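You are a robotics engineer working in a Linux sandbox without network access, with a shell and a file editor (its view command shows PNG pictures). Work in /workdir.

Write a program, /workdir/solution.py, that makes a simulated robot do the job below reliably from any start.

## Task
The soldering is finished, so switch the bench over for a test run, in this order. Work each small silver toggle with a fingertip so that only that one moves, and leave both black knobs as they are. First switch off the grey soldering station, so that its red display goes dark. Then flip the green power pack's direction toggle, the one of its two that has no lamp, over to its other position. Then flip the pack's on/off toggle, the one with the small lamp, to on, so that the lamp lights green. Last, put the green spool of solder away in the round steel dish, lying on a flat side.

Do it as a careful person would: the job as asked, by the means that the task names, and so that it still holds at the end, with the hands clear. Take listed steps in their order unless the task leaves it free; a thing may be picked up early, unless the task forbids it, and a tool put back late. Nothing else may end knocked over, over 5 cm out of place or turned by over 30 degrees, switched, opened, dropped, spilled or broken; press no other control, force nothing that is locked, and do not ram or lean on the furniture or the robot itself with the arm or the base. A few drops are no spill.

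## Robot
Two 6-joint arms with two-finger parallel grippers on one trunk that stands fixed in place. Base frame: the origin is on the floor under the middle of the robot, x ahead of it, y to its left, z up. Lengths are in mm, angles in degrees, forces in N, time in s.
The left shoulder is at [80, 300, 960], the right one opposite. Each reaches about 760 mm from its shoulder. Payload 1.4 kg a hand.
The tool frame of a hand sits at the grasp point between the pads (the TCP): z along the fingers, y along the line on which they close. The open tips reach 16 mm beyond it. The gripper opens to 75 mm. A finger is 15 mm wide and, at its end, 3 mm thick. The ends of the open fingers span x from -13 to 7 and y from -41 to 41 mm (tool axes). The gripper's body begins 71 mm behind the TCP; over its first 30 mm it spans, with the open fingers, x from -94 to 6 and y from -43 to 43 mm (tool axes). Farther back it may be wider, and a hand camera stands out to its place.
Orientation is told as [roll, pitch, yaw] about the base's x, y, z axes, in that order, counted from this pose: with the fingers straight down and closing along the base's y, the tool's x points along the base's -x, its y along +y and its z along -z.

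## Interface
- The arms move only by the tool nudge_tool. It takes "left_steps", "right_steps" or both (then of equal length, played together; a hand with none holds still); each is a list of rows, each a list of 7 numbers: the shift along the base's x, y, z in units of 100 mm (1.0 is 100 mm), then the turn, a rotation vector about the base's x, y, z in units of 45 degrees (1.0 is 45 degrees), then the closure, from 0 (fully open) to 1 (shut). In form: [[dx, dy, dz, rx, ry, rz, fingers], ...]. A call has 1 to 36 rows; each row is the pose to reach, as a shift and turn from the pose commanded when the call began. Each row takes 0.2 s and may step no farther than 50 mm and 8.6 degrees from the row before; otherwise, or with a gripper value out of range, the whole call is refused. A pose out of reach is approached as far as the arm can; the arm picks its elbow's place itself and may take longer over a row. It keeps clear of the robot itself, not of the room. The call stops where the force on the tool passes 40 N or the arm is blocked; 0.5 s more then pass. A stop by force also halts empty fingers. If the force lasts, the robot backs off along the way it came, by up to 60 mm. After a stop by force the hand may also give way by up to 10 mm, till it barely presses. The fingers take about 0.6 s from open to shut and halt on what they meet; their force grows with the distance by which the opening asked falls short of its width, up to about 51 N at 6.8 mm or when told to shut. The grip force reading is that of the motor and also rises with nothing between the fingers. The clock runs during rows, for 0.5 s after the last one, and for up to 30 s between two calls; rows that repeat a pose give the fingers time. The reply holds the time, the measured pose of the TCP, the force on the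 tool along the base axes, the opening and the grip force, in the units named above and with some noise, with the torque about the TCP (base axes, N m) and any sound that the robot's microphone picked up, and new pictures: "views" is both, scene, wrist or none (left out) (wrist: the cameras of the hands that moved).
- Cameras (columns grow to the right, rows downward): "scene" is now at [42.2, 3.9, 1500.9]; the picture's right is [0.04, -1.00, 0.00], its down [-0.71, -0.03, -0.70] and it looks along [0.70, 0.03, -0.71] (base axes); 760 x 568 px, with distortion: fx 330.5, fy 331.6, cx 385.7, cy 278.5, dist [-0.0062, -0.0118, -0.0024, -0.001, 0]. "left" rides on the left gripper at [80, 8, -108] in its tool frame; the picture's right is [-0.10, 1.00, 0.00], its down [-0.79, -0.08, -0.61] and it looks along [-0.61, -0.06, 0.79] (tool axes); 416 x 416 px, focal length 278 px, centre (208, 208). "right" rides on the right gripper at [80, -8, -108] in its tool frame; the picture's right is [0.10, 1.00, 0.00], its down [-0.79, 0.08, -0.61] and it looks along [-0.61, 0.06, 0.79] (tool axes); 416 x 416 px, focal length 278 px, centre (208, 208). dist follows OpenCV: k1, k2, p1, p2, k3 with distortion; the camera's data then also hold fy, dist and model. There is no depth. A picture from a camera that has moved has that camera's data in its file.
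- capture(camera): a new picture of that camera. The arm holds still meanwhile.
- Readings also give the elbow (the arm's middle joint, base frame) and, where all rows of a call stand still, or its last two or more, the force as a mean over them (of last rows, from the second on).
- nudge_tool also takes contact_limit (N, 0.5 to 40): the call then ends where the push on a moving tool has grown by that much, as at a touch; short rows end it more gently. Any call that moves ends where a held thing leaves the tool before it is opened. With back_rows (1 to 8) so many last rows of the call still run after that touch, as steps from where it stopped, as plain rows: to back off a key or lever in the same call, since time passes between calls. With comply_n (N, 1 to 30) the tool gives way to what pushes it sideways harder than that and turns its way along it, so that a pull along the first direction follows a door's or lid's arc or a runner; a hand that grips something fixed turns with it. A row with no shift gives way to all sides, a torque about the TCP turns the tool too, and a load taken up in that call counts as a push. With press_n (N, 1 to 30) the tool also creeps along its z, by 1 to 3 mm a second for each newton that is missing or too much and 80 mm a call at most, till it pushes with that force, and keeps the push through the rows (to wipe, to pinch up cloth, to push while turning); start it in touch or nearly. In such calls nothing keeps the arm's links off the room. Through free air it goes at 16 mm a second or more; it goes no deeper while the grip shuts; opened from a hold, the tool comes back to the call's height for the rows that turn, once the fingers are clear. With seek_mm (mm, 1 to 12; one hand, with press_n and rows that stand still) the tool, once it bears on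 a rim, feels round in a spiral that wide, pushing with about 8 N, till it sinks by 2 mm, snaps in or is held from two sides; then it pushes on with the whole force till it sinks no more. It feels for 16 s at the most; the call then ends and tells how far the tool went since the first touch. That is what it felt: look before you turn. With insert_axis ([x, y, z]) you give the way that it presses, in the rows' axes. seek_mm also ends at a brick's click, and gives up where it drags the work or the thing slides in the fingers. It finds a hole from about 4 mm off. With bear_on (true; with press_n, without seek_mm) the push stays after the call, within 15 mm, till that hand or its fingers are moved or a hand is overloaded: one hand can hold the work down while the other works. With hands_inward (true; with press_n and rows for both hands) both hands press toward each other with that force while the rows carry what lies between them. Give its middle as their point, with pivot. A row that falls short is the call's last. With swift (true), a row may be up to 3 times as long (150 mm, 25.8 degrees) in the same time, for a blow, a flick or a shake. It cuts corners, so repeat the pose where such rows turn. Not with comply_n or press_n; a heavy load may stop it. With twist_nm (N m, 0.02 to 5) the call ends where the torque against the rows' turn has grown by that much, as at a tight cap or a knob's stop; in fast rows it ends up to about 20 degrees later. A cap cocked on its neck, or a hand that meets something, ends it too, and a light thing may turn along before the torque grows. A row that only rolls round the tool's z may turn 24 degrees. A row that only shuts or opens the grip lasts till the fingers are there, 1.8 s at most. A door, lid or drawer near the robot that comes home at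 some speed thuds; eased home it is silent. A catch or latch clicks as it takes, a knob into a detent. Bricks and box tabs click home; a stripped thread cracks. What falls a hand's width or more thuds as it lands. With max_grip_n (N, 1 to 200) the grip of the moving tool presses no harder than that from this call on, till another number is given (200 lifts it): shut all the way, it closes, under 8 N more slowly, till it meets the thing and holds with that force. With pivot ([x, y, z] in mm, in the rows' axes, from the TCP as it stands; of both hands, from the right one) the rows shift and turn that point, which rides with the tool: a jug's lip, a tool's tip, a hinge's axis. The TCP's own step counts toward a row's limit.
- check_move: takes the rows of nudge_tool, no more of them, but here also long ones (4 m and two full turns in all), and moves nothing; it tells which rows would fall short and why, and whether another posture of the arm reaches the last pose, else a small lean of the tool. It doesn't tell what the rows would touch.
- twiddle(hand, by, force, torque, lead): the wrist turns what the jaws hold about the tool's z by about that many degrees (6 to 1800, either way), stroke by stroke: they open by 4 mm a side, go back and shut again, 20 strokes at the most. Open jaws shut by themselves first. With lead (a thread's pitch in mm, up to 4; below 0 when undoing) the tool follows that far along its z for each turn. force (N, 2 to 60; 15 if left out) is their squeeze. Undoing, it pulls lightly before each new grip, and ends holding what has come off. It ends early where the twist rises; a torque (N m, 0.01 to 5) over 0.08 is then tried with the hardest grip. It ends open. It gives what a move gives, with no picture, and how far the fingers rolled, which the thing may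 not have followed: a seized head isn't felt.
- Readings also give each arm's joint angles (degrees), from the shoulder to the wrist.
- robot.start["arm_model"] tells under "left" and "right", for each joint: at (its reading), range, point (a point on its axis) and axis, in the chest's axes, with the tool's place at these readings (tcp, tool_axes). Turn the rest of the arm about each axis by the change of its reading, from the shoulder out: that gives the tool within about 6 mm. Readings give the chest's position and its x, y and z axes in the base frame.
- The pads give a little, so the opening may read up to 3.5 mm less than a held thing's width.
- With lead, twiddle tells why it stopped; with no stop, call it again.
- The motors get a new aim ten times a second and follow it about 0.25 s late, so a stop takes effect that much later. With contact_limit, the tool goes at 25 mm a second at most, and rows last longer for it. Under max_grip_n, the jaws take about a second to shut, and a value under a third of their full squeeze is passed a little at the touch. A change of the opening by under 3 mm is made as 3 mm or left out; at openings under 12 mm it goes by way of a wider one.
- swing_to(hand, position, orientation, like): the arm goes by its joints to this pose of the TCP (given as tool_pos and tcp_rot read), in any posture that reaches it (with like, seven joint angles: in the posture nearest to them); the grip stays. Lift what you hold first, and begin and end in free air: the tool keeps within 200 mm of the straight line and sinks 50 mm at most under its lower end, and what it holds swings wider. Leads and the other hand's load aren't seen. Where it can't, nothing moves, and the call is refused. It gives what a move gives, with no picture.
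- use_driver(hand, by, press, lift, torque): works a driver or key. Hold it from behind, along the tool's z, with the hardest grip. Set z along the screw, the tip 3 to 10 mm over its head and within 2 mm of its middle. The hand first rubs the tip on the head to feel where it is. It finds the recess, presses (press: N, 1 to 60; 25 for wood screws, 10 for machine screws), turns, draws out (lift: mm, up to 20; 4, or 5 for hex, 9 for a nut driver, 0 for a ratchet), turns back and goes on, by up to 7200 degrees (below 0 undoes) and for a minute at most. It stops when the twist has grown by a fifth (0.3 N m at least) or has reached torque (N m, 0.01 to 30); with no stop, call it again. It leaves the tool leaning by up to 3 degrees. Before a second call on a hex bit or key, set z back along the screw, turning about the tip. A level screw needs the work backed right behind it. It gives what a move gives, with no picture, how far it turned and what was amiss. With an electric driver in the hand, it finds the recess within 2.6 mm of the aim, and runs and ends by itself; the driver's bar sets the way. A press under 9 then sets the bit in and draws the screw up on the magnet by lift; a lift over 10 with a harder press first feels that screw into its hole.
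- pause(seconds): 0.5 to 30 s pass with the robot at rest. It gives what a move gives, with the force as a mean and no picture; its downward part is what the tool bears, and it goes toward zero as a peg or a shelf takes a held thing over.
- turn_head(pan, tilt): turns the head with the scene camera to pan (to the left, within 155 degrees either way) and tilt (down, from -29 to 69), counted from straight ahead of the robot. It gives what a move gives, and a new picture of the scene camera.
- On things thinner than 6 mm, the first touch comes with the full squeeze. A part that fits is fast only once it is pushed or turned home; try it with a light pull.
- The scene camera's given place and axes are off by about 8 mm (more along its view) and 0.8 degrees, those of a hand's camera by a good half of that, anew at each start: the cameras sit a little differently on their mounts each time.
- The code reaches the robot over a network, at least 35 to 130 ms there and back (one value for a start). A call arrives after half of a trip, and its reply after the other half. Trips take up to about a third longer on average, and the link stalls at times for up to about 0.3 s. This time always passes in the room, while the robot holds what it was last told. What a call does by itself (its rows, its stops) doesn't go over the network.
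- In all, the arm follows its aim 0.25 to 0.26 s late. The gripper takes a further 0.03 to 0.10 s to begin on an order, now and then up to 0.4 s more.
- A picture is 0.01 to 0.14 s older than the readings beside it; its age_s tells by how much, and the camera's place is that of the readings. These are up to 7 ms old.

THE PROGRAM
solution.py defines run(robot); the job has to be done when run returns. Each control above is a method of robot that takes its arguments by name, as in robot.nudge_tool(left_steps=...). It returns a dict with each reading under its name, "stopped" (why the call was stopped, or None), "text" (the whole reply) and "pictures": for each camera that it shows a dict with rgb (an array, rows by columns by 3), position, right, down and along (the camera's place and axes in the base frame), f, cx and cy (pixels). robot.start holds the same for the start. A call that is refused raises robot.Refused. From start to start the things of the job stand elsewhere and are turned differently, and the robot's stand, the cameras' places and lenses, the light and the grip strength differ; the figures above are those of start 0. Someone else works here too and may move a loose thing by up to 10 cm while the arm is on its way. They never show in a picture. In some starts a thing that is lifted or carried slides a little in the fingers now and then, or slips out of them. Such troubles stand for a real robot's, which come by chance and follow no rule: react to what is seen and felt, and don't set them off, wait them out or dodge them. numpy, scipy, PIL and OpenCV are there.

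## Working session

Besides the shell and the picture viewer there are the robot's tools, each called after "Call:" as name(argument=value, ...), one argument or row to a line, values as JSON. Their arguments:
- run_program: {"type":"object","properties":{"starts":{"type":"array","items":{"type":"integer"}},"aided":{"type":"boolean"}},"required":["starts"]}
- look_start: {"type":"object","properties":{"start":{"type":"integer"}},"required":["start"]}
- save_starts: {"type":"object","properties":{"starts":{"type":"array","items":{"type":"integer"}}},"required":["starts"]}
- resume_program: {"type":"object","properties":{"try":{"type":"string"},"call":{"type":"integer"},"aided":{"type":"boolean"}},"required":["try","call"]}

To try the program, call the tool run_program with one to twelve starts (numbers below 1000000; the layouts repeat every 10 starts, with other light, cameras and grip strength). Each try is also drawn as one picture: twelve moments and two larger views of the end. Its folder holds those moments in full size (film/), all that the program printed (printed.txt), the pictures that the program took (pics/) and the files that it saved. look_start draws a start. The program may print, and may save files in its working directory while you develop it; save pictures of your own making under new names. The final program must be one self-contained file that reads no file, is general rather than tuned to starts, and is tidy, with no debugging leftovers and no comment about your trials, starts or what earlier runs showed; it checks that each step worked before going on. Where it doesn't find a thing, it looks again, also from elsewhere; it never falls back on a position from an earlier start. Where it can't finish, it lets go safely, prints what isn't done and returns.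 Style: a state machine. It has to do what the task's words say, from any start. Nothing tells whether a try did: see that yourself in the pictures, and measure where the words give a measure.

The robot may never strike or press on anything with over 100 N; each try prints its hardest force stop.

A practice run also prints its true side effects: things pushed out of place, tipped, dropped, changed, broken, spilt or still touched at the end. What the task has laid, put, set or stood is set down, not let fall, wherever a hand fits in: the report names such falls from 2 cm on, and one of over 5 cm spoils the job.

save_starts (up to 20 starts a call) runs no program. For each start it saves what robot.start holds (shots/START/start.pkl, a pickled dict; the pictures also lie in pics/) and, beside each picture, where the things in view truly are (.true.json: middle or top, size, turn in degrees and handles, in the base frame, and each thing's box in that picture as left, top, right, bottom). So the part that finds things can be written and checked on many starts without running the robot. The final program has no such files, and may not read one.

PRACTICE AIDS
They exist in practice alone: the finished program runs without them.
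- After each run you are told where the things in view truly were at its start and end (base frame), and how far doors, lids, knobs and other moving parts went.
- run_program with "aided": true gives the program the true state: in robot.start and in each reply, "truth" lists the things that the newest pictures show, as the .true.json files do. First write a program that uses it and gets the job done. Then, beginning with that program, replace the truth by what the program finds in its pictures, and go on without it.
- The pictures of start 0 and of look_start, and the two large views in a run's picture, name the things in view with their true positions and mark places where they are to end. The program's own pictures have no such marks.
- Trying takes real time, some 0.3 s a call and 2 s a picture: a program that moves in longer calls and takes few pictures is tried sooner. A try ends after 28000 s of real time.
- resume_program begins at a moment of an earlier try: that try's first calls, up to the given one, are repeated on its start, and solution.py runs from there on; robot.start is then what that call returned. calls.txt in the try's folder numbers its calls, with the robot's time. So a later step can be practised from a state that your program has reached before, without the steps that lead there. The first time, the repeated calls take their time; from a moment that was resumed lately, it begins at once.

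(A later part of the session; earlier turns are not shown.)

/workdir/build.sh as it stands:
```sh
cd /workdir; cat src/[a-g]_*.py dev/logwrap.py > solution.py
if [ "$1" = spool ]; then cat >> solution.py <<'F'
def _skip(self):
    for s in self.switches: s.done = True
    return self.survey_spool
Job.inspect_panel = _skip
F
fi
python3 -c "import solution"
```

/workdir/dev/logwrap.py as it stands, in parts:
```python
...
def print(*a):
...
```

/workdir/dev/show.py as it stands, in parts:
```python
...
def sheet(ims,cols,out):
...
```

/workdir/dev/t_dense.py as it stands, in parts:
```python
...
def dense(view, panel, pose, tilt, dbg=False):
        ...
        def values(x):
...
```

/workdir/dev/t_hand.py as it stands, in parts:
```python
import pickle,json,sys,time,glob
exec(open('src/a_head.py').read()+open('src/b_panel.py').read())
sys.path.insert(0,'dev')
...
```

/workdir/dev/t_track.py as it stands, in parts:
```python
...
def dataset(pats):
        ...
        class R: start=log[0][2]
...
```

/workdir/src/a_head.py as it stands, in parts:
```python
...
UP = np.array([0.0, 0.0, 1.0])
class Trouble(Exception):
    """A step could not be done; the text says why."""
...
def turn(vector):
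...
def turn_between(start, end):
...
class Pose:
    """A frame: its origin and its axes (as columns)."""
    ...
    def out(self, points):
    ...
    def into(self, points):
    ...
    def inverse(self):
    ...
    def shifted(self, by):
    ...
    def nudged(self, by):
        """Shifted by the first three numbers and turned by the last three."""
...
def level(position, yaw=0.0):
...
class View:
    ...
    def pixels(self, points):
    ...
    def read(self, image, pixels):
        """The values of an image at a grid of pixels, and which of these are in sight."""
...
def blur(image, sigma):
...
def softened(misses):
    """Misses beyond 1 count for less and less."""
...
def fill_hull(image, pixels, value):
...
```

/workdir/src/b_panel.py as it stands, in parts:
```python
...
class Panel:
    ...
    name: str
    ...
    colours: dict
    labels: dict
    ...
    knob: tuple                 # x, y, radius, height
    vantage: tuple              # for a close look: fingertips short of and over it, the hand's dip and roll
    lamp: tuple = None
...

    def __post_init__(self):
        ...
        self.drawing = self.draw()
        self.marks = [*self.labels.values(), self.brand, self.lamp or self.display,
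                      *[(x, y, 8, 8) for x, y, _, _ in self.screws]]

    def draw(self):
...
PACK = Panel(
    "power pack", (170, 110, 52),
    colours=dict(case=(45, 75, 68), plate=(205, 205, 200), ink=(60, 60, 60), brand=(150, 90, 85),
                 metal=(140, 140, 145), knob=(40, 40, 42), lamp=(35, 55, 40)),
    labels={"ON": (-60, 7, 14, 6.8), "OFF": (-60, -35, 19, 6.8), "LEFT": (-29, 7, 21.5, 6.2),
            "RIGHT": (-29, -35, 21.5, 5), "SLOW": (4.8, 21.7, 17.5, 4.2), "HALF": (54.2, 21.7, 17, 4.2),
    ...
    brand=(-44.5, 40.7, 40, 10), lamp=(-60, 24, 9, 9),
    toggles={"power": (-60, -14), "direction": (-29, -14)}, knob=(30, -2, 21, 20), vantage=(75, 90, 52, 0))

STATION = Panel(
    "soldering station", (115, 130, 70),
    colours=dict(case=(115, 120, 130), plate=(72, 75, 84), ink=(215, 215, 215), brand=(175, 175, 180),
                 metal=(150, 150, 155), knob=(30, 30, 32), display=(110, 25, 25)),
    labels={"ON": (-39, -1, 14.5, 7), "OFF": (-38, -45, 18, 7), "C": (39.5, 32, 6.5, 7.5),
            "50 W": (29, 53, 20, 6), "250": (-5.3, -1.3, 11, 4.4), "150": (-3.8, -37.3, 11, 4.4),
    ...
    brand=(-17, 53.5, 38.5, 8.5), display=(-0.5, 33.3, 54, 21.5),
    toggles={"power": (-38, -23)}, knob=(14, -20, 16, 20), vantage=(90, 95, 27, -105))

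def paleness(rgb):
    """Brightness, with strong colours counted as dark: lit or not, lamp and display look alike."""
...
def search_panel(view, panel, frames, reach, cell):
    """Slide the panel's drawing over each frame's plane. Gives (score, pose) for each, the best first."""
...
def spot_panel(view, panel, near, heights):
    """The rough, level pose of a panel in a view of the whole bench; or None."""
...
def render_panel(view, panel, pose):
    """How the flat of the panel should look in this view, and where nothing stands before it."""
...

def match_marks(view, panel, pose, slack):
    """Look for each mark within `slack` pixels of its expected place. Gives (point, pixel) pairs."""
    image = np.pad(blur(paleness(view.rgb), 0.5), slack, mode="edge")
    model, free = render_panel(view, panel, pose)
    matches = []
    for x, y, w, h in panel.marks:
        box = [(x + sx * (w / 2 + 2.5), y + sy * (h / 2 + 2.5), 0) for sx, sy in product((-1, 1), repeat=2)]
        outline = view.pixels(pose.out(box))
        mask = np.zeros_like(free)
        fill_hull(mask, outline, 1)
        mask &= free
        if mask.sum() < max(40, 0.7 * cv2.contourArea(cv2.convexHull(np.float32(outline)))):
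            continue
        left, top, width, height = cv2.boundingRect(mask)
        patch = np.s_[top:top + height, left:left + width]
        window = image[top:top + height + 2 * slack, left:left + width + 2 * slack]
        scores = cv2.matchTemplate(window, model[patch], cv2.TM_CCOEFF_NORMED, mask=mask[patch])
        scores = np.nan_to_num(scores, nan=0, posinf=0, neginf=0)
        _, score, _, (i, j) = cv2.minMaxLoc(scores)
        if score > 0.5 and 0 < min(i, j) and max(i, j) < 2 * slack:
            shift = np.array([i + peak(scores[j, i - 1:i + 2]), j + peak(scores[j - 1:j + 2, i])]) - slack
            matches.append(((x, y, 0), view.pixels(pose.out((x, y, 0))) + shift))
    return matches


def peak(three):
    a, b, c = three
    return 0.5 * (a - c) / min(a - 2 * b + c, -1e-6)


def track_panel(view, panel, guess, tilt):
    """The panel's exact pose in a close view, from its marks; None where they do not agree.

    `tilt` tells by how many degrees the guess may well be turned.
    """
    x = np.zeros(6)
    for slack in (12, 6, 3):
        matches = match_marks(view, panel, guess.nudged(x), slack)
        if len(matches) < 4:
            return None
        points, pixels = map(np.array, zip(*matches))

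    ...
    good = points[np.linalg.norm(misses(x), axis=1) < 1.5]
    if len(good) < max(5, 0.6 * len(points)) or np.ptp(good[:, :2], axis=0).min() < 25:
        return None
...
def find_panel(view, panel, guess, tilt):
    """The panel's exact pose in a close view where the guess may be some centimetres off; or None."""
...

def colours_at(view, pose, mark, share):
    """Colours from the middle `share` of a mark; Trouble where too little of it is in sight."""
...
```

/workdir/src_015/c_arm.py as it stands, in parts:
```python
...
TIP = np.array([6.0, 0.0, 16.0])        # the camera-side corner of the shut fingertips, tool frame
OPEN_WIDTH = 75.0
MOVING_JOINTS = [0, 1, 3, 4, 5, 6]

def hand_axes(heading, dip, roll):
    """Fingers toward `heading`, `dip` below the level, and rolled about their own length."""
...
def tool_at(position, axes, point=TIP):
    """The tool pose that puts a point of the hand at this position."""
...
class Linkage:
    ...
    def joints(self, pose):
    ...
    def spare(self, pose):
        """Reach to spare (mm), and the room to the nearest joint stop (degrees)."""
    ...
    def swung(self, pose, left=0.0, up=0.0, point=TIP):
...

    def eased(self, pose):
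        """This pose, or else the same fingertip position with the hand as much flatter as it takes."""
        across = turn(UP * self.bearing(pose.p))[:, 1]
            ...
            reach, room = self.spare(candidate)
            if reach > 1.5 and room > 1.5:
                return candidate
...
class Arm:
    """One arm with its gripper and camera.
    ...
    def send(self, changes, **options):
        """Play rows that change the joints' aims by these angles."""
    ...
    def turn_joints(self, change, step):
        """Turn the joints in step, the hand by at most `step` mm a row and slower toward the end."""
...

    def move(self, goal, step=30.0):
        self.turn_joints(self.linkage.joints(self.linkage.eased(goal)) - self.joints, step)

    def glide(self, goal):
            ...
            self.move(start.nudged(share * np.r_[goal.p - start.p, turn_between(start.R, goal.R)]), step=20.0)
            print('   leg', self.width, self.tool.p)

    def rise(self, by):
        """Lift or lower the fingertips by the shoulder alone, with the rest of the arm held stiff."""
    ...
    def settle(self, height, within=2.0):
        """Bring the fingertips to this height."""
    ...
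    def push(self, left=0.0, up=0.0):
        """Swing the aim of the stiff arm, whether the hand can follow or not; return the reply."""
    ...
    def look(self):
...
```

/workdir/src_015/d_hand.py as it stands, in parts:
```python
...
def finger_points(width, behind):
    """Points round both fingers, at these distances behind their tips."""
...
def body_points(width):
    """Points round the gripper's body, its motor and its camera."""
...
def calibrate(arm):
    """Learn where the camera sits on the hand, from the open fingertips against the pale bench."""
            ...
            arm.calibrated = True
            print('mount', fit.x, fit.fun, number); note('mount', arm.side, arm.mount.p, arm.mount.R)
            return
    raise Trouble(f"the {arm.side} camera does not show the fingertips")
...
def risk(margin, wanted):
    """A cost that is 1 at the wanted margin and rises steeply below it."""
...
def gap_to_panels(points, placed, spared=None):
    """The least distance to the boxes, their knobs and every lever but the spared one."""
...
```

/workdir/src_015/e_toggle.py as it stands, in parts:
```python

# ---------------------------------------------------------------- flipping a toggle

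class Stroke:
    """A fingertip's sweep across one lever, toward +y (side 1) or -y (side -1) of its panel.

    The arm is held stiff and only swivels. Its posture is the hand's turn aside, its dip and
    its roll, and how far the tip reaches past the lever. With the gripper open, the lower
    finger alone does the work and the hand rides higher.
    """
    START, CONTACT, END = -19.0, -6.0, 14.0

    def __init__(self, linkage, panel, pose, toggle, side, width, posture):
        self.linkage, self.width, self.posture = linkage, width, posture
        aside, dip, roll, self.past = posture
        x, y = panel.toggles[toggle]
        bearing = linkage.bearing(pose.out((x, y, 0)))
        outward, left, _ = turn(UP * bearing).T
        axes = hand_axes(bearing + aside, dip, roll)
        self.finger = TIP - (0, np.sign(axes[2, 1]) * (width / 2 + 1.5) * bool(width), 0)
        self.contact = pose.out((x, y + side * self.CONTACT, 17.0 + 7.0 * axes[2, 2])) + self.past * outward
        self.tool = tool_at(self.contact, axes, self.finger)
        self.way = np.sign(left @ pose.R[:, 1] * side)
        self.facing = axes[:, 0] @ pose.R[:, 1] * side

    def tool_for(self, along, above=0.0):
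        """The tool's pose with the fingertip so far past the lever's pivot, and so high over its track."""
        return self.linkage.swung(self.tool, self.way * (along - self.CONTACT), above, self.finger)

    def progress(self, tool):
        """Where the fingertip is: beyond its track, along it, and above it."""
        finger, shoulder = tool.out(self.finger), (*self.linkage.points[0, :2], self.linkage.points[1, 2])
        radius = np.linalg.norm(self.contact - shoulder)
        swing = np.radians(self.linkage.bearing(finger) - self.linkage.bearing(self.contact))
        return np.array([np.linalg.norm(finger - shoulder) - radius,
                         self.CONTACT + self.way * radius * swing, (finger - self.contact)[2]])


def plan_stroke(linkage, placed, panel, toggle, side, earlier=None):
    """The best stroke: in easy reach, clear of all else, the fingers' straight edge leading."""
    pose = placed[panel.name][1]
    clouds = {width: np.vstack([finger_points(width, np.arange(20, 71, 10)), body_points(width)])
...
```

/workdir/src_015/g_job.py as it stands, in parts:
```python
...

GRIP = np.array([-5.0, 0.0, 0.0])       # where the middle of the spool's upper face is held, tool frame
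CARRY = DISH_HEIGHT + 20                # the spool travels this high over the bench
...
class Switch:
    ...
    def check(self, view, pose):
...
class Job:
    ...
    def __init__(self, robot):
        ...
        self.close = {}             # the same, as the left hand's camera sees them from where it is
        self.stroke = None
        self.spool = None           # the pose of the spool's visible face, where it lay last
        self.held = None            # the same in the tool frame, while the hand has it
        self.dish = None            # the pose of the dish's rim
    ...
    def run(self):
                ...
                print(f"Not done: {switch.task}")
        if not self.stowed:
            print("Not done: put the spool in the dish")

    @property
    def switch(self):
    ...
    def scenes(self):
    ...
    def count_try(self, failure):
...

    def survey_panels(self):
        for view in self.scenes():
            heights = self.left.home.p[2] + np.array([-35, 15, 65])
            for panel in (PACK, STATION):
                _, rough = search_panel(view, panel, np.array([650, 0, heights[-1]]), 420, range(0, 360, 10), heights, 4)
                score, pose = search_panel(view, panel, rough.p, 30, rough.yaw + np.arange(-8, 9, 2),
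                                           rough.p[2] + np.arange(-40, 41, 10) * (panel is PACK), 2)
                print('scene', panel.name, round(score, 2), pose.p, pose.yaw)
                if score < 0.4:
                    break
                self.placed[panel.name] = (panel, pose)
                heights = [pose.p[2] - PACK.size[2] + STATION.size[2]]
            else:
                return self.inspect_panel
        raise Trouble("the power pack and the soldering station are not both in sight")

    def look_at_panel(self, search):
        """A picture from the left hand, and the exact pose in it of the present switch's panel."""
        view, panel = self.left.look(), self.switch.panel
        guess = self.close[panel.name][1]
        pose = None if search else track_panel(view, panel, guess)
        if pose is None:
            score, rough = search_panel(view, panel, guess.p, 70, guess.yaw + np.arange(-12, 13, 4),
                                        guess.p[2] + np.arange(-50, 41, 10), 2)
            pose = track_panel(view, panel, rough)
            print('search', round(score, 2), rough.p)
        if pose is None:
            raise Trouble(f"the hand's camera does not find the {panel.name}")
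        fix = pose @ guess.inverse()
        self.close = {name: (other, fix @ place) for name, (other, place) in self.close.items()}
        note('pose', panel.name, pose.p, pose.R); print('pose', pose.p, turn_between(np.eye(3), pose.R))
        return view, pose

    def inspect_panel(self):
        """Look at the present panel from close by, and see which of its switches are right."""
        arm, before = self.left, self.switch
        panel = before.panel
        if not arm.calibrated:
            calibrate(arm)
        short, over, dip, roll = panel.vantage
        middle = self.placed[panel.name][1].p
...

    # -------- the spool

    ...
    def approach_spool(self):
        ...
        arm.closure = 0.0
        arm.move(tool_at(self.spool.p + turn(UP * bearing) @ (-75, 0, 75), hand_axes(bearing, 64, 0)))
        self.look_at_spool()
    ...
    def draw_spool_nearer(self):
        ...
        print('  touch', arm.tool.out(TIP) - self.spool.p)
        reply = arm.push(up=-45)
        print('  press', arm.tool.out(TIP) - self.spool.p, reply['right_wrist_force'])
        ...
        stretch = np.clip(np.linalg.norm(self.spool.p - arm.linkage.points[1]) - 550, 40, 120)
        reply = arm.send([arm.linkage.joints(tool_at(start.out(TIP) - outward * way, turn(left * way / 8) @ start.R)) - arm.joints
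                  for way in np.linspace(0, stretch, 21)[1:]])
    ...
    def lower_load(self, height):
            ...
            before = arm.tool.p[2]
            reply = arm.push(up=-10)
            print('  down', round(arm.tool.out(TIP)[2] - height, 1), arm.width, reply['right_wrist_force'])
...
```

```bash
cd /workdir && cat > dev/t_marks.py <<'F'
import sys; sys.path.insert(0,'dev')
from t_track import *
from t_dense import dense
from show import sheet
want={('015_start20',5),('015_start22',7),('015_start22',11)}
ims=[]
for run,k,v,P,guess,old,tool in dataset(['015_start20','015_start22']):
    if (run,k) not in want: continue
    frames = [Pose(v.pose.p + (guess.p - v.pose.p) * f, turn(UP * yaw) @ guess.R) for f in np.geomspace(0.8, 1.25, 11) for yaw in (-3,0,3)]
    rough = search_panel(v, P, frames, 60, 2)[0][1]
    pose=dense(v,P,rough,2.0)[1]
    print(run,k,rough.p-guess.p,pose.p-guess.p)
    for slack in (12,6,3):
        print(slack,[(tuple(np.round(p[:2])),q-v.pixels(pose.out(p))) for p,q in match_marks(v,P,pose,slack)])
    model,free=render_panel(v,P,pose)
    a=np.hstack([paleness(v.rgb)[::-1,::-1][130:400,:130],(model*free)[::-1,::-1][130:400,:130]])
    ims.append(cv2.cvtColor(cv2.resize(np.uint8(np.clip(a*1.3,0,255)),None,fx=2.5,fy=2.5,interpolation=cv2.INTER_CUBIC),cv2.COLOR_GRAY2BGR))
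sheet(ims,3,'dev/v.png')
F
python3 dev/t_marks.py | sed 's/array//g; s/np.float64//g'
```

```text
015_start20 5 [ 0.   2.  -0.1] [ 0.1  3.1 -0.2]
12 [((np.int64(-39), np.int64(-1)), ([1.1, 0. ])), (((40.0), (32.0)), ([-0.9,  0.3])), (((-5.0), (-1.0)), ([-8.2,  2.1])), (((-4.0), (-37.0)), ([0.1, 1.2])), (((34.0), (-37.0)), ([-0.1,  1.6])), (((50.0), (-57.0)), ([1.3, 1.5]))]
6 [((np.int64(-39), np.int64(-1)), ([1.1, 0. ])), (((40.0), (32.0)), ([-0.9,  0.3])), (((-4.0), (-37.0)), ([0.1, 1.2])), (((34.0), (-37.0)), ([-0.1,  1.6])), (((50.0), (-57.0)), ([1.3, 1.5]))]
3 [((np.int64(-39), np.int64(-1)), ([1.1, 0. ])), (((40.0), (32.0)), ([-0.9,  0.3])), (((-4.0), (-37.0)), ([0.1, 1.2])), (((34.0), (-37.0)), ([-0.1,  1.6])), (((50.0), (-57.0)), ([1.3, 1.5]))]
015_start22 7 [ 2.   2.  -0.2] [ 1.8  2.1 -0.1]
12 [((np.int64(-39), np.int64(-1)), ([0.1, 1. ])), ((np.int64(-38), np.int64(-45)), ([0.1, 0.3])), (((-4.0), (-37.0)), ([0.2, 0.9])), (((34.0), (-37.0)), ([0.4, 0.8])), (((-50.0), (-57.0)), ([-0.9, -1.7])), (((50.0), (-57.0)), ([-0.1, -0.6]))]
6 [((np.int64(-39), np.int64(-1)), ([0.1, 1. ])), ((np.int64(-38), np.int64(-45)), ([0.1, 0.3])), (((-4.0), (-37.0)), ([0.2, 0.9])), (((34.0), (-37.0)), ([0.4, 0.8])), (((-50.0), (-57.0)), ([-0.9, -1.7])), (((50.0), (-57.0)), ([-0.1, -0.6]))]
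3 [((np.int64(-39), np.int64(-1)), ([0.1, 1. ])), ((np.int64(-38), np.int64(-45)), ([0.1, 0.3])), (((-4.0), (-37.0)), ([0.2, 0.9])), (((34.0), (-37.0)), ([0.4, 0.8])), (((-50.0), (-57.0)), ([-0.9, -1.7])), (((50.0), (-57.0)), ([-0.1, -0.6]))]
015_start22 11 [ 2.   0.  -0.1] [ 1.4  0.4 -0.2]
12 [((np.int64(-39), np.int64(-1)), ([0.3, 1.2])), (((40.0), (32.0)), ([-0.2,  0.8])), (((-4.0), (-37.0)), ([0. , 0.9])), (((34.0), (-37.0)), ([0., 1.])), (((50.0), (-57.0)), ([ 3.7, 10.6]))]
6 [((np.int64(-39), np.int64(-1)), ([0.3, 1.2])), (((40.0), (32.0)), ([-0.2,  0.8])), (((-4.0), (-37.0)), ([0. , 0.9])), (((34.0), (-37.0)), ([0., 1.])), (((50.0), (-57.0)), ([-0.9,  0.1]))]
3 [((np.int64(-39), np.int64(-1)), ([0.3, 1.2])), (((40.0), (32.0)), ([-0.2,  0.8])), (((-4.0), (-37.0)), ([0. , 0.9])), (((34.0), (-37.0)), ([0., 1.])), (((50.0), (-57.0)), ([-0.9,  0.1]))]
```

View /workdir/dev/v.png

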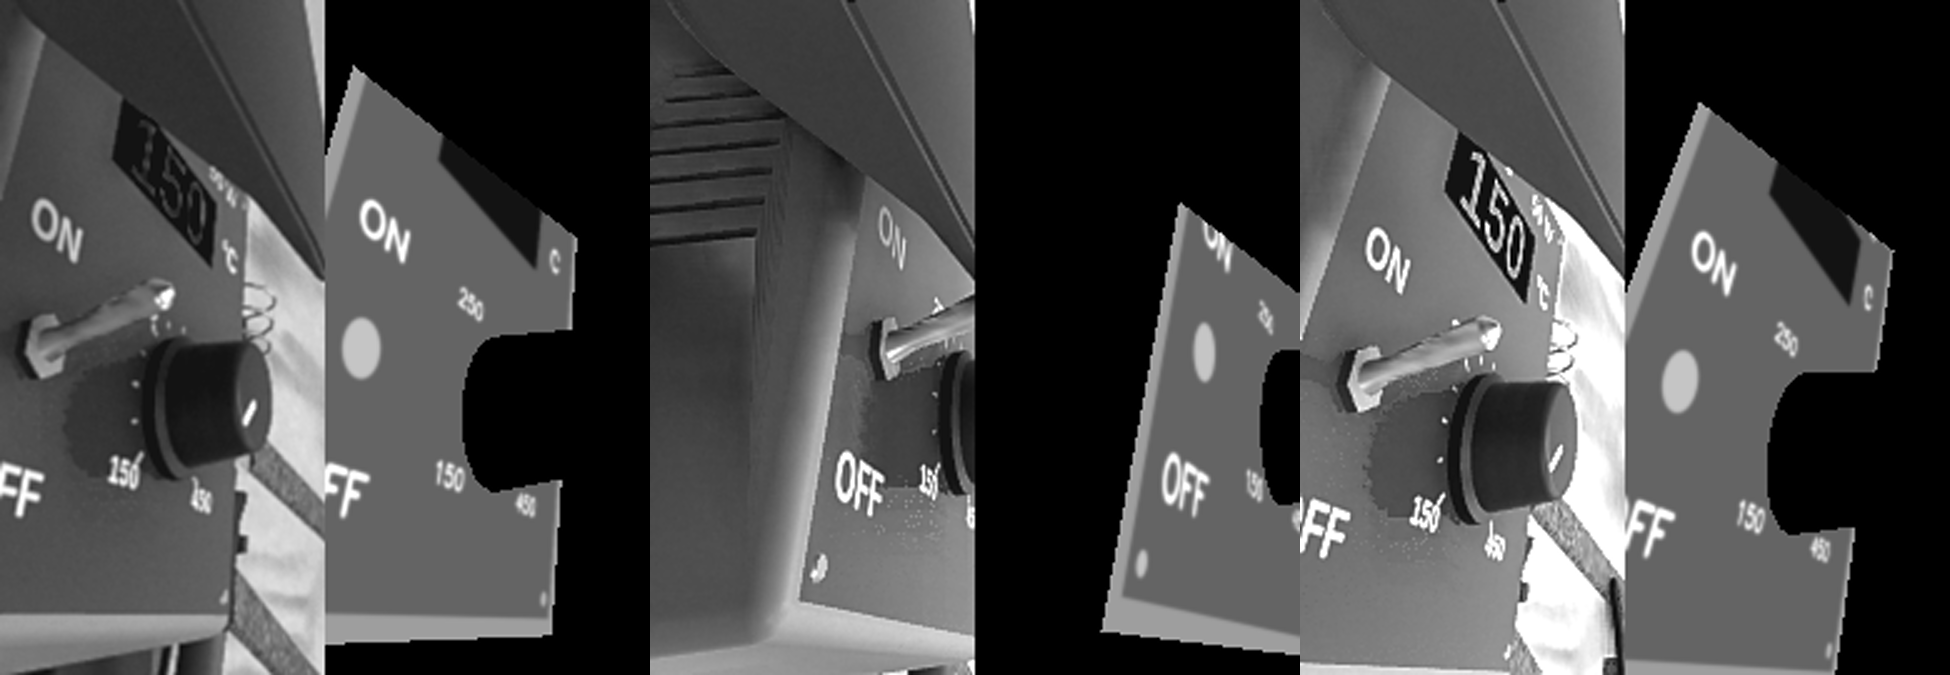

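```bash
cd /workdir && python3 - <<'E'
def sub(path, old, new, count=1):
    s=open(path).read()
    assert old in s, (path, old)
    open(path,'w').write(s.replace(old,new,count))
p='src/b_panel.py'
sub(p,'''        self.marks = [*self.labels.values(), self.brand, self.lamp or self.display,
                      *[(x, y, 8, 8) for x, y, _, _ in self.screws]]
''','''        self.marks = [*self.labels.values(), self.brand, *[(x, y, 8, 8) for x, y, _, _ in self.screws]]
        if self.lamp:
            self.marks.append(self.lamp)
        if self.display:
            x, y, width, height = self.display
            self.marks += [(x + side * width / 2, y - height / 2, 8, 10) for side in (-1, 1)]
''')
sub(p,"max(40, 0.7 * cv2.contourArea","max(40, 0.45 * cv2.contourArea")
sub(p,"if len(good) < max(5, 0.6 * len(points))","if len(good) < max(4, 0.6 * len(points))")
E
cat > dev/t_track2.py <<'F'
import sys; sys.path.insert(0,'dev')
from t_track import *
rng=np.random.default_rng(int(0)); res=[]
for run,k,v,P,guess,old,tool in dataset(sys.argv[1:]):
    pose=find_panel(v,P,guess,2.0); tg=(*P.toggles['power'],15)
    if pose is None: print(run,k,'FAIL'); continue
    d=(pose.out(tg)-old.out(tg)) if old else np.full(3,np.nan)
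    n=len(match_marks(v,P,pose,3))
    errs=[]
    for _ in range(2):
        p=find_panel(v,P,pose.nudged(np.r_[rng.normal(0,9,3),rng.normal(0,1.3,3)]),2.0); errs.append(np.linalg.norm(p.out(tg)-pose.out(tg)) if p else -1)
    wrong=[]
    for _ in range(4):
        p=track_panel(v,P,pose.shifted(pose.R@turn(UP*rng.uniform(0,360))[:,0]*rng.uniform(8,40)),2.0); wrong.append(np.linalg.norm(p.out(tg)-pose.out(tg)) if p else -1)
    if not np.abs(d).max()<1.2 or n<6 or max(wrong)>1.5 or min(errs)<0 or max(errs)>1.5: print(run,k,P.name[:5],n,d,np.array(errs),np.array(wrong))
F
python3 dev/t_track2.py '010*' '015_start2[012]' > dev/o1.txt & python3 dev/t_track2.py '015_start2[345]' > dev/o2.txt; wait; cat dev/o1.txt dev/o2.txt
```

```text
010_start2 7 solde 7 [-0. -0.  0.] [ 0. -1.] [-1 -1 -1 -1]
015_start20 5 solde 8 [nan nan nan] [0.1 0.1] [-1. -1. -1.  0.]
015_start20 7 solde 14 [-0.  -0.   0.1] [0.1 0. ] [-1.  -1.  38.1 -1. ]
015_start20 8 solde 10 [-1.2 -0.2  0.8] [0.2 0.2] [-1.   0.1 -1.  -1. ]
015_start21 4 solde 8 [nan nan nan] [0.6 0.8] [-1.  -1.   0.3 -1. ]
015_start21 7 solde 8 [nan nan nan] [0.5 0.7] [-1 -1 -1 -1]
015_start21 19 solde 11 [ 0.1 -0.1 -0.1] [0.1 0.1] [-1.  27.6 -1.  24.1]
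015_start21 21 power 11 [nan nan nan] [0.  0.1] [-1 -1 -1 -1]
015_start21 24 power 10 [nan nan nan] [0.1 0.1] [-1 -1 -1 -1]
015_start21 27 power 13 [ 0. -0. -0.] [0.1 0.3] [-1.  -1.  35.3 -1. ]
015_start21 40 power 10 [nan nan nan] [0.1 0.1] [ 0.1 -1.  -1.  -1. ]
015_start21 48 power 10 [nan nan nan] [0.3 0.2] [-1 -1 -1 -1]
015_start22 5 solde 10 [-1.3  0.   0.5] [0.3 0.1] [-1 -1 -1 -1]
015_start22 7 solde 6 [nan nan nan] [-1.  0.] [-1. -1. -1.  0.]
015_start22 11 solde 7 [nan nan nan] [0.2 0.3] [ 0.4 -1.  -1.  -1. ]
015_start22 13 solde 10 [-0.9  0.3  0.7] [0.5 0.4] [-1.  26.7 -1.  -1. ]
015_start22 19 power 8 [nan nan nan] [0.  0.1] [-1 -1 -1 -1]
015_start24 7 solde 10 [-0.2 -0.1  0.1] [0.3 0.2] [-1.  -1.  36.5 -1. ]
015_start24 22 power 13 [ 0.1 -0.  -0.1] [0.1 0. ] [ 0.1 -1.   0.  29. ]
015_start25 13 power 13 [ 0.1 -0.  -0.1] [0.  0.1] [-1.  31.7  0.1  0.2]
```

```bash
cd /workdir && python3 - <<'E'
p='src/b_panel.py'
s=open(p).read()
a=s.index('def match_marks'); b=s.index('def colours_at')
s=s[:a]+'''def match_marks(view, panel, pose, slack):
    """Look for each mark within `slack` pixels of its expected place.

    Gives (point, pixel) for those found, and the number of marks that should be in sight.
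    """
    image = np.pad(blur(paleness(view.rgb), 0.5), slack, mode="edge")
    model, free = render_panel(view, panel, pose)
    matches, in_sight = [], 0
    for x, y, w, h in panel.marks:
        box = [(x + sx * (w / 2 + 2.5), y + sy * (h / 2 + 2.5), 0) for sx, sy in product((-1, 1), repeat=2)]
        outline = view.pixels(pose.out(box))
        mask = np.zeros_like(free)
        fill_hull(mask, outline, 1)
        mask &= free
        if mask.sum() < max(40, 0.45 * cv2.contourArea(cv2.convexHull(np.float32(outline)))):
            continue
        in_sight += 1
        left, top, width, height = cv2.boundingRect(mask)
        patch = np.s_[top:top + height, left:left + width]
        window = image[top:top + height + 2 * slack, left:left + width + 2 * slack]
        scores = cv2.matchTemplate(window, model[patch], cv2.TM_CCOEFF_NORMED, mask=mask[patch])
        scores = np.nan_to_num(scores, nan=0, posinf=0, neginf=0)
        _, score, _, (i, j) = cv2.minMaxLoc(scores)
        if score > 0.5 and 0 < min(i, j) and max(i, j) < 2 * slack:
            shift = np.array([i + peak(scores[j, i - 1:i + 2]), j + peak(scores[j - 1:j + 2, i])]) - slack
            matches.append(((x, y, 0), view.pixels(pose.out((x, y, 0))) + shift))
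    return matches, in_sight


def peak(three):
    a, b, c = three
    return 0.5 * (a - c) / min(a - 2 * b + c, -1e-6)


def track_panel(view, panel, guess, tilt):
    """Fit the panel's marks, from a close guess: how many agree (0 where too few do), and the pose."""
    x = np.zeros(6)
    for slack in (12, 6, 3):
        matches, in_sight = match_marks(view, panel, guess.nudged(x), slack)
        if len(matches) < 4:
            return 0, None
        points, pixels = map(np.array, zip(*matches))

        def misses(x):
            return view.pixels(guess.nudged(x).out(points)) - pixels

        for scale in (slack / 3, 0.6):
            x = least_squares(lambda x: np.r_[softened(misses(x).ravel() / scale), x[:3] / 30, x[3:] / tilt], x).x
    good = points[np.linalg.norm(misses(x), axis=1) < 1.5]
    if len(good) < max(4, 0.5 * in_sight) or np.ptp(good[:, :2], axis=0).min() < 25:
        return 0, None
    return len(good), guess.nudged(x)


def find_panel(view, panel, guess, tilt):
    """The panel's exact pose in a close view, or None. The guess may be some centimetres and `tilt` degrees off."""
    frames = [Pose(view.pose.p + (guess.p - view.pose.p) * farther, turn(UP * yaw) @ guess.R)
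              for farther in np.geomspace(0.8, 1.25, 11) for yaw in np.linspace(-1.5, 1.5, 5) * tilt]
    rough = [pose for _, pose in search_panel(view, panel, frames, 60, 2)[:4]]
    return max((track_panel(view, panel, pose, tilt) for pose in [*rough, guess]), key=lambda fit: fit[0])[1]


'''+s[b:]
open(p,'w').write(s)
s=open('dev/t_track2.py').read()
s=s.replace("n=len(match_marks(v,P,pose,3))","n=track_panel(v,P,pose,2.0)[0]; N=match_marks(v,P,pose,3)[1]").replace("rng.uniform(8,40)),2.0);","rng.uniform(8,40)),2.0)[1];").replace("or n<6 or","or n<6 or n<0.65*N or").replace("P.name[:5],n,d","P.name[:5],n,N,d").replace("not np.abs(d).max()<1.2","np.abs(d).max()>1.2")
open('dev/t_track2.py','w').write(s)
E
python3 dev/t_track2.py '010*' '015_start2[012]' > dev/o1.txt & python3 dev/t_track2.py '015_start2[345]' > dev/o2.txt; wait; cat dev/o1.txt dev/o2.txt
```

```text
010_start2 7 solde 6 8 [-0. -0.  0.] [ 0. -1.] [-1 -1 -1 -1]
015_start20 8 solde 9 10 [-1.3 -0.3  0.9] [0.3 0.1] [-1.   0.2 -1.  -1. ]
015_start22 5 solde 9 11 [-1.3  0.   0.5] [0.3 0.1] [-1 -1 -1 -1]
015_start22 7 solde 6 8 [nan nan nan] [-1.  0.] [-1. -1. -1.  0.]
015_start23 11 power 7 11 [-0.1 -0.   0. ] [0. 0.] [-1 -1 -1 -1]
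```

```bash
cd /workdir && python3 - <<'E'
def sub(path, old, new, count=1):
    s=open(path).read()
    assert old in s, (path, old)
    open(path,'w').write(s.replace(old,new,count))

open('src/e_toggle.py','w').write('''

# ---------------------------------------------------------------- flipping a toggle

class Stroke:
    """A fingertip's sweep across one lever, toward +y (side 1) or -y (side -1) of its panel.

    The arm is held stiff and only swivels. Its posture is the hand's turn aside, its dip and
    its roll, and how far the tip reaches past the lever's shaft. With the gripper open, the
    lower finger alone does the work and the hand rides higher.
    """
    START, CONTACT, END = -19.0, -4.0, 14.0         # along the stroke, from the lever's pivot
    HEIGHT = 16.0                                   # the finger crosses the shaft this high over the plate

    def __init__(self, linkage, panel, pose, toggle, side, width, posture):
        self.linkage, self.width, self.posture = linkage, width, posture
        aside, self.dip, roll, self.past = posture
        x, y = panel.toggles[toggle]
        bearing = linkage.bearing(pose.out((x, y, 0)))
        axes = hand_axes(bearing + aside, self.dip, roll)
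        self.finger = TIP - (0, np.sign(axes[2, 1]) * (width / 2 + 1.5) * bool(width), 0)
        self.contact = pose.out((x, y + side * self.CONTACT, self.HEIGHT)) + self.past * axes[:, 2]
        self.tool = tool_at(self.contact, axes, self.finger)
        self.way = np.sign(turn(UP * bearing)[:, 1] @ pose.R[:, 1] * side)
        self.facing = axes[:, 0] @ pose.R[:, 1] * side

    def tool_for(self, along, above=0.0, beyond=0.0):
        """The tool's pose with the fingertip so far past the lever's pivot, over its track and beyond it."""
        outward = turn(UP * self.linkage.bearing(self.contact))[:, 0]
        return self.linkage.swung(self.tool.shifted(outward * beyond), self.way * (along - self.CONTACT), above,
                                  self.finger)

    def progress(self, tool):
        """Where the fingertip is: beyond its track, along it, and above it."""
        finger, shoulder = tool.out(self.finger), (*self.linkage.points[0, :2], self.linkage.points[1, 2])
        radius = np.linalg.norm(self.contact - shoulder)
        swing = np.radians(self.linkage.bearing(finger) - self.linkage.bearing(self.contact))
        return np.array([np.linalg.norm(finger - shoulder) - radius,
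                         self.CONTACT + self.way * radius * swing, (finger - self.contact)[2]])

    def will_catch(self, tool):
        """Whether a sweep from here takes the lever below its ball, and with enough of the finger."""
        beyond, along, above = self.progress(tool)
        c, s = np.cos(np.radians(self.dip)), np.sin(np.radians(self.dip))
        return (along < self.START + 8 and abs(beyond * s + above * c) < 3.5
                and 3.5 < self.past + beyond * c - above * s < 13)


def plan_stroke(linkage, placed, panel, toggle, side, earlier=None):
    """The best stroke: in easy reach, clear of all else, flat, and with the fingers' straight edge leading."""
    pose = placed[panel.name][1]
    clouds = {width: np.vstack([finger_points(width, np.arange(20, 71, 10)), body_points(width)])
              for width in (0.0, OPEN_WIDTH)}

    def cost(posture, width):
        stroke = Stroke(linkage, panel, pose, toggle, side, width, posture)
        reach, room = linkage.spare(stroke.tool)
        cloud, ahead = stroke.tool.out(clouds[width]), pose.R[:, 1] * side
        swept = np.vstack([cloud + ahead * (along - stroke.CONTACT) for along in (stroke.START, 0, stroke.END)])
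        gap = gap_to_panels(swept, placed.values(), (panel.name, toggle))
        camera_height = (stroke.tool.out(CAMERA) - stroke.contact)[2]
        return (risk(reach, 8) + risk(gap, 5) + risk(room, 3) + risk(camera_height, 18) + (stroke.dip / 70) ** 2
                + 0.2 * (stroke.past - 7.5) ** 2 + 6 * (1 - stroke.facing))

    if earlier:
        posture, width = earlier.posture, earlier.width
    else:
        options = [((aside, dip, roll, 7.5), width) for aside, dip, roll, width in
                   product((-15, 0, 15), range(0, 72, 6), (-100, -90, -70, 70, 90, 100), clouds)
                   if dip < 30 or not width]
        posture, width = min(options, key=lambda option: cost(*option))
    simplex = posture + np.vstack([np.zeros(4), np.diag((4, 3, 5, -1))])
    best = minimize(cost, posture, (width,), "Nelder-Mead", options=dict(initial_simplex=simplex, maxfev=150))
    if best.fun > 30:
        raise Trouble(f"the {panel.name}'s toggle is out of reach")
    return Stroke(linkage, panel, pose, toggle, side, width, best.x)
''')
p='src/c_arm.py'
sub(p,"OPEN_WIDTH = 75.0\n","CAMERA = np.array([80.0, 0.0, -108.0])\nOPEN_WIDTH = 75.0\n")
sub(p,"    def eased(self, pose):\n","    def eased(self, pose, spare):\n")
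sub(p,"if reach > 1.5 and room > 1.5:","if reach > spare and room > 1.5:")
sub(p,'''    def move(self, goal, step=30.0):
        self.turn_joints(self.linkage.joints(self.linkage.eased(goal)) - self.joints, step)''','''    def move(self, goal, step=30.0, spare=1.5):
        self.turn_joints(self.linkage.joints(self.linkage.eased(goal, spare)) - self.joints, step)''')
sub(p,"            print('   leg', self.width, self.tool.p)\n","")
sub('src/d_hand.py',"            print('mount', fit.x, fit.fun, number); note('mount', arm.side, arm.mount.p, arm.mount.R)\n","")
p='src/b_panel.py'
sub(p,"# for a close look: fingertips short of and over it, the hand's dip and roll","# for a close look: the fingertips' place (outward, left, up), dip and roll")
sub(p,"vantage=(75, 90, 52, 0))","vantage=((-100, 0, 75), 55, 0))")
sub(p,"vantage=(90, 95, 27, -105))","vantage=((-105, -20, 90), 27, -105))")
p='src/f_spool.py'
s=open(p).read()
s='\n'.join(l for l in s.split('\n') if 'print(' not in l)
open(p,'w').write(s)

p='src/g_job.py'
s=open(p).read()
a=s.index('    def survey_panels'); b=s.index('    # -------- the spool')
s=s[:a]+'''    def survey_panels(self):
        """Find both panels from the head: the pack first, which tells how high the bench is."""
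        home = self.left.home.p
        ahead = np.array([home[0] + 250, 0, home[2] + 65])
        for view in self.scenes():
            pack = spot_panel(view, PACK, ahead, ahead[2] - np.array([0, 50, 100]))
            station = pack and spot_panel(view, STATION, ahead, [pack.p[2] - PACK.size[2] + STATION.size[2]])
            if station:
                self.placed = {PACK.name: (PACK, pack), STATION.name: (STATION, station)}
                return self.inspect_panel
        raise Trouble("the power pack and the soldering station are not both in sight")

    def look_at_panel(self, tilt=2.0):
        """A picture from the left hand, and the exact pose in it of the present switch's panel."""
        view, panel = self.left.look(), self.switch.panel
        guess = self.close[panel.name][1]
        pose = find_panel(view, panel, guess, tilt)
        if pose is None:
            raise Trouble(f"the hand's camera does not find the {panel.name}")
        fix = pose @ guess.inverse()
        self.close = {name: (other, fix @ place) for name, (other, place) in self.close.items()}
        return view, pose

    def inspect_panel(self):
        """Look at the present panel from close by, and see which of its switches are right."""
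        arm, before = self.left, self.switch
        panel = before.panel
        if not arm.calibrated:
            calibrate(arm)
        offset, dip, roll = panel.vantage
        middle = self.placed[panel.name][1].p
        bearing = arm.linkage.bearing(middle)
        place = middle + turn(UP * bearing) @ np.add(offset, (0, self.view_shift, 0))
        arm.closure = 0.0
        arm.move(tool_at(place, hand_axes(bearing, dip, roll)), spare=EASY_REACH)
        self.close, self.stroke = dict(self.placed), None
        view, pose = self.look_at_panel(tilt=6.0)
        self.placed = {name: (other, place.shifted(pose.p - middle)) for name, (other, place) in self.placed.items()}
        for switch in self.switches:
            if switch.panel is panel:
                switch.check(view, pose)
        if before.done:
            self.setbacks = self.tries = 0
        if self.switch is None:
            return self.survey_spool
        if self.switch.panel is not panel:
            return self.inspect_panel
        self.count_try("the toggle does not go over")
        return self.hover_over_toggle

    def replan_stroke(self):
        switch = self.switch
        self.stroke = plan_stroke(self.left.linkage, self.close, switch.panel, switch.toggle, switch.side, self.stroke)
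        return self.stroke

    def hover_over_toggle(self):
        """Bring the fingertip over the start of its track, such that the shoulder alone can lower it there."""
        arm, stroke = self.left, self.replan_stroke()
        arm.closure = 1 - stroke.width / OPEN_WIDTH
        arm.move(stroke.tool_for(stroke.START, 45, -self.drift))
        arm.settle(arm.tool.out(TIP)[2] + 35 - stroke.progress(arm.tool)[2], within=8)
        for _ in range(7):
            self.look_at_panel()
            stroke = self.replan_stroke()
            beyond, along, above = stroke.progress(arm.tool)
            if abs(beyond + self.drift) < 1.8 and abs(along - stroke.START) < 4 and above < 40:
                return self.lower_finger
            arm.move(stroke.tool_for(stroke.START, 28, -self.drift), step=10)
        raise Trouble("the fingertip does not come to its place over the toggle")

    def lower_finger(self):
        arm, switch, stroke = self.left, self.switch, self.stroke
        hovered = stroke.progress(arm.tool)[0]
        for _ in range(3):
            arm.settle(arm.tool.out(TIP)[2] - stroke.progress(arm.tool)[2])
            _, pose = self.look_at_panel()
            stroke = Stroke(arm.linkage, switch.panel, pose, switch.toggle, switch.side, stroke.width, stroke.posture)
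            beyond, _, above = stroke.progress(arm.tool)
            if stroke.will_catch(arm.tool) or abs(above) < 2:
                break
        self.stroke, self.drift = stroke, np.clip(beyond - hovered, -4, 4)
        if stroke.will_catch(arm.tool):
            return self.flip_toggle
        arm.rise(40)
        self.count_try("the fingertip does not come down beside the lever")
        return self.hover_over_toggle

    def flip_toggle(self):
        """Push ever harder until the toggle clicks, ease off, and lift the finger out."""
        arm, stroke = self.left, self.stroke
        aimed = stroke.progress(arm.tool)[1]
        for aim in (13, 18, 23, 28):
            reply = arm.push(left=stroke.way * (aim - aimed))
            aimed, along = aim, stroke.progress(arm.tool)[1]
            if "click" in reply["text"] or reply["stopped"] or along > stroke.END:
                break
        if not reply["stopped"]:
            arm.push(left=stroke.way * (along - aimed - 6 * (along < 10)))
        arm.rise(50)
        return self.inspect_panel

'''+s[b:]
s=s.replace("        self.stroke = None\n        self.spool","        self.stroke = None\n        self.drift = 0.0            # how far outward the fingertip strayed when it was last lowered\n        self.spool")
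s=s.replace("GRIP = np.array","EASY_REACH = 14.0                       # reach to spare where the hand only looks\nGRIP = np.array",1)
s=s.replace("hand_axes(bearing, 64, 0)))","hand_axes(bearing, 64, 0)), spare=EASY_REACH)")
s='\n'.join(l for l in s.split('\n') if not ('print(' in l and 'print(f' not in l))
s=s.replace("reply = arm.push(up=-45)","arm.push(up=-45)").replace("reply = arm.send([arm.linkage.joints(tool_at(start","arm.send([arm.linkage.joints(tool_at(start").replace("            reply = arm.push(up=-10)","            arm.push(up=-10)")
open(p,'w').write(s)
E
cat > dev/logwrap.py <<'F'


import pickle as _pickle
np.set_printoptions(precision=1, suppress=True, linewidth=200)
LOG = []
_print, _lines, _run = print, [], run


class _Logged:
    def __init__(self, robot):
        self._robot, self.start, self.Refused = robot, robot.start, robot.Refused
        LOG.append(("start", {}, robot.start))

    def __getattr__(self, name):
        def call(**kw):
            reply = getattr(self._robot, name)(**kw)
            LOG.append((name, kw, reply))
            if reply.get("stopped"):
                print("! stopped", reply["stopped"][:90])
            return reply
        return call


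def now():
    return [x[2] for x in LOG if 'time_s' in x[2]][-1]['time_s']


def note(*a):
    LOG.append(("note", {}, {"note": a}))


def print(*a):
    line = " ".join(str(x) for x in a)
    _lines.append(line)
    if line.startswith(("Setback", "Not done", "!")):
        _print(line)


def _npic():
    return sum(len(r.get("pictures", {})) for n, _, r in LOG[1:]) - 1


def _show(p):
    return None if p is None else (p.p, turn_between(np.eye(3), p.R))


def _after(owner, name, tell):
    get, put = (owner.get, owner.__setitem__) if isinstance(owner, dict) else (lambda n: getattr(owner, n), lambda n, v: setattr(owner, n, v))
    inner = get(name)

    def outer(*a, **k):
        result = inner(*a, **k)
        tell(result, *a, **k)
        return result
    outer.__name__ = name
    put(name, outer)


def _state(name):
    inner = getattr(Job, name)

    def outer(self):
        global JOB
        JOB = self
        print("STATE", name, now())
        return inner(self)
    outer.__name__ = name
    setattr(Job, name, outer)


for _n in ("survey_panels inspect_panel hover_over_toggle lower_finger flip_toggle survey_spool approach_spool hover_over_spool "
           "draw_spool_nearer tip_spool_over grip_spool carry_spool set_down inspect_dish recover give_up withdraw").split():
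    if hasattr(Job, _n):
        _state(_n)
_G = globals()
_after(_G, "spot_panel", lambda r, v, p, *a: print("  scene", p.name, _show(r)))
_after(_G, "find_panel", lambda r, v, p, g, t: (r and note("pose", p.name, r.p, r.R), print("  pic", _npic(), "pose", _show(r), r and track_panel(v, p, r, 2)[0] if _G.get("DEEP") else "")))
_after(_G, "calibrate", lambda r, arm: (note("mount", arm.side, arm.mount.p, arm.mount.R), print("  mount", arm.mount.p)))
_after(_G, "plan_stroke", lambda r, lk, *a: print("  plan", r.width, r.posture, np.array(lk.spare(r.tool)), "progress", r.progress(JOB.left.tool)))
_after(Stroke, "will_catch", lambda r, s, t: print("  low", s.progress(t), r))
_after(_G, "lean_of", lambda r, *a: print("  lean", r))
_after(_G, "green_spots", lambda r, *a: print("  spots", r))
_after(_G, "find_spool", lambda r, *a: print("  pic", _npic(), "spool", _show(r)))
_after(_G, "track_spool", lambda r, *a: print("  pic", _npic(), "track", r and JOB.right.tool.into(r.p) - GRIP, JOB.right.width))
_after(_G, "find_dish", lambda r, *a: print("  pic", _npic(), "dish", _show(r)))
_after(_G, "choose_pose", lambda r, lk, *a: print("  choose", r and (r.p, np.array([np.degrees(np.arcsin(-r.R[2, 2])), *lk.spare(r)])), "at", JOB.right.tool.p))
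_after(Arm, "push", lambda r, arm, **k: print("  push", k, arm.tool.out(TIP) if arm.side == "right" else JOB.stroke.progress(arm.tool), r[arm.side + "_wrist_force"], "click" * ("click" in r["text"])))
_after(Arm, "grip", lambda r, arm, w, **k: print("  grip", w, arm.width))


def run(robot):
    try:
        _run(_Logged(robot))
    finally:
        open("debug.txt", "w").write("\n".join(_lines) + "\n")
        _pickle.dump(LOG, open("log.pkl", "wb"))
F
sh build.sh; grep -n 'print\|note(' src/*.py
cat > dev/t_plan3.py <<'F'
import sys; sys.path.insert(0,'dev')
from t_track import *
log=pickle.load(open('runs/015_start21/log.pkl','rb'))
class R: start=log[0][2]
arm=Arm(R,'left'); lk=arm.linkage
for py in (60,110,160):
  for err,tilt in (((0,0,0),0),((10,-18,38),-7),((-8,8,-10),3)):
    st=Pose(np.array([835,py+20,920.])+err,turn((0,tilt,0))); pk=st@level((-195,-20,-18))
    placed={PACK.name:(PACK,pk),STATION.name:(STATION,st)}
    s=''
    for P,tg,side in ((STATION,'power',-1),(PACK,'direction',1),(PACK,'direction',-1),(PACK,'power',1)):
        k=plan_stroke(lk,placed,P,tg,side); k=plan_stroke(lk,placed,P,tg,side,k)
        cloud=k.tool.out(np.vstack([finger_points(k.width, np.arange(20, 71, 10)), body_points(k.width)]))
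        gap=gap_to_panels(np.vstack([cloud+placed[P.name][1].R[:,1]*side*a for a in (-15,4,18)]),placed.values(),(P.name,tg))
        s+=' | w%2d %s r%3.0f g%4.1f'%(k.width,np.round(k.posture).astype(int),lk.spare(k.tool)[0],gap)
    print(py,tilt,s)
F
python3 dev/t_plan3.py
```

```text
src/g_job.py:60:                print(f"Setback in {state.__name__}: {trouble}")
src/g_job.py:66:                print(f"Not done: {switch.task}")
60 0  | w75 [ 20   3 -91   7] r 14 g 8.0 | w 0 [18 49 77  8] r 30 g 7.6 | w 0 [ 29  53 -82   8] r 53 g 8.7 | w75 [26 21 90  7] r109 g14.7
60 -7  | w75 [ 17  -5 -90   6] r  7 g 7.0 | w 0 [19 43 78  8] r 29 g 8.1 | w 0 [ 29  47 -83   7] r 56 g 9.1 | w75 [27 16 90  7] r101 g15.4
60 3  | w75 [ 19   8 -91   7] r 17 g 8.6 | w 0 [17 51 77  8] r 30 g 7.4 | w 0 [ 29  55 -81   8] r 52 g 8.5 | w75 [26 23 90  7] r114 g14.1
110 0  | w75 [ 16   8 -91   7] r 21 g10.1 | w 0 [16 52 82  8] r 39 g 8.5 | w 0 [ 24  55 -84   7] r 68 g 9.1 | w75 [21 22 90  7] r139 g14.7
110 -7  | w75 [ 19   1 -93   7] r 16 g 9.9 | w 0 [18 47 83  7] r 39 g 9.0 | w 0 [ 24  49 -85   7] r 72 g 9.6 | w75 [22 16 90  7] r132 g15.4
110 3  | w75 [ 16  12 -91   7] r 24 g10.3 | w 0 [15 55 81  8] r 39 g 8.3 | w 0 [ 23  57 -83   7] r 66 g 8.9 | w75 [21 23 90  7] r144 g14.1
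160 0  | w75 [ 13  11 -91   7] r 26 g11.3 | w 0 [13 54 84  7] r 53 g 9.0 | w 0 [ 18  55 -85   7] r 80 g 9.3 | w75 [17 22 90  7] r166 g14.7
160 -7  | w75 [ 15   5 -92   7] r 22 g11.6 | w 0 [15 49 86  7] r 54 g 9.5 | w 0 [ 18  50 -87   8] r 85 g 9.9 | w75 [18 16 90  7] r160 g15.5
160 3  | w75 [ 12  14 -91   7] r 28 g11.3 | w 0 [12 57 84  7] r 53 g 8.8 | w 0 [ 18  58 -84   7] r 77 g 9.0 | w75 [16 23 90  7] r170 g14.1Traceback (most recent call last):
  File "<string>", line 1, in <module>
    import solution
  File "/workdir/solution.py", line 967
    @property
IndentationError: expected an indented block after 'if' statement on line 965
```

```bash
cd /workdir && python3 - <<'E'
def sub(path, old, new, count=1):
    s=open(path).read()
    assert old in s, (path, old)
    open(path,'w').write(s.replace(old,new,count))
sub('src/g_job.py','''        if not self.stowed:

''','''        if not self.stowed:
            print("Not done: put the spool in the dish")

''')
sub('src/e_toggle.py',"+ 0.2 * (stroke.past - 7.5) ** 2 + 6 * (1 - stroke.facing))","+ 0.2 * (stroke.past - 7.5) ** 2 + 6 * (1 - stroke.facing) + 0.4 * bool(width))")
E
sh build.sh; python3 dev/t_plan3.py
cat > dev/t_first.py <<'F'
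import sys; sys.path.insert(0,'dev')
from t_track import *
rng=np.random.default_rng(1); n=0
for run,k,v,P,guess,old,tool in dataset(sys.argv[1:]):
    if old is None or old.into(v.pose.p)[2]<115 or np.linalg.norm(old.p-v.pose.p)<215: continue
    p=find_panel(v,P,level(old.p+rng.normal(0,1,3)*(15,12,18),old.yaw+rng.normal(0,2)),6.0); n+=1
    e=np.linalg.norm(p.p-old.p) if p else -1
    if e<0 or e>2: print(run,k,P.name,e)
print(n)
F
python3 dev/t_first.py '010*' '015*'
```

```text
60 0  | w75 [ 20   3 -91   7] r 14 g 8.0 | w 0 [18 49 77  8] r 30 g 7.6 | w 0 [ 29  53 -82   8] r 53 g 8.7 | w 0 [26 27 90  7] r114 g14.9
60 -7  | w75 [ 17  -5 -90   6] r  7 g 7.0 | w 0 [19 43 78  8] r 29 g 8.1 | w 0 [ 29  47 -83   7] r 56 g 9.1 | w 0 [26 26 90  7] r 95 g16.5
60 3  | w75 [ 19   8 -91   7] r 17 g 8.6 | w 0 [17 51 77  8] r 30 g 7.4 | w 0 [ 29  55 -81   8] r 52 g 8.5 | w 0 [26 27 90  7] r123 g14.3
110 0  | w75 [ 16   8 -91   7] r 21 g10.1 | w 0 [16 52 82  8] r 39 g 8.5 | w 0 [ 24  55 -84   7] r 68 g 9.1 | w 0 [21 27 90  7] r145 g15.0
110 -7  | w75 [ 19   1 -93   7] r 16 g 9.9 | w 0 [18 47 83  7] r 39 g 9.0 | w 0 [ 24  49 -85   7] r 72 g 9.6 | w 0 [22 26 90  7] r127 g16.5
110 3  | w75 [ 16  12 -91   7] r 24 g10.3 | w 0 [15 55 81  8] r 39 g 8.3 | w 0 [ 23  57 -83   7] r 66 g 8.9 | w 0 [21 27 90  7] r154 g14.3
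160 0  | w 0 [ 12  23 -90   7] r 15 g10.4 | w 0 [13 54 84  7] r 53 g 9.0 | w 0 [ 18  55 -85   7] r 80 g 9.3 | w 0 [17 27 90  7] r173 g15.0
160 -7  | w75 [ 15   5 -92   7] r 22 g11.6 | w 0 [15 49 86  7] r 54 g 9.5 | w 0 [ 18  50 -87   8] r 85 g 9.9 | w 0 [18 26 90  7] r155 g16.5
160 3  | w75 [ 12  14 -91   7] r 28 g11.3 | w 0 [12 57 84  7] r 53 g 8.8 | w 0 [ 18  58 -84   7] r 77 g 9.0 | w 0 [16 27 90  7] r181 g14.3
42
```

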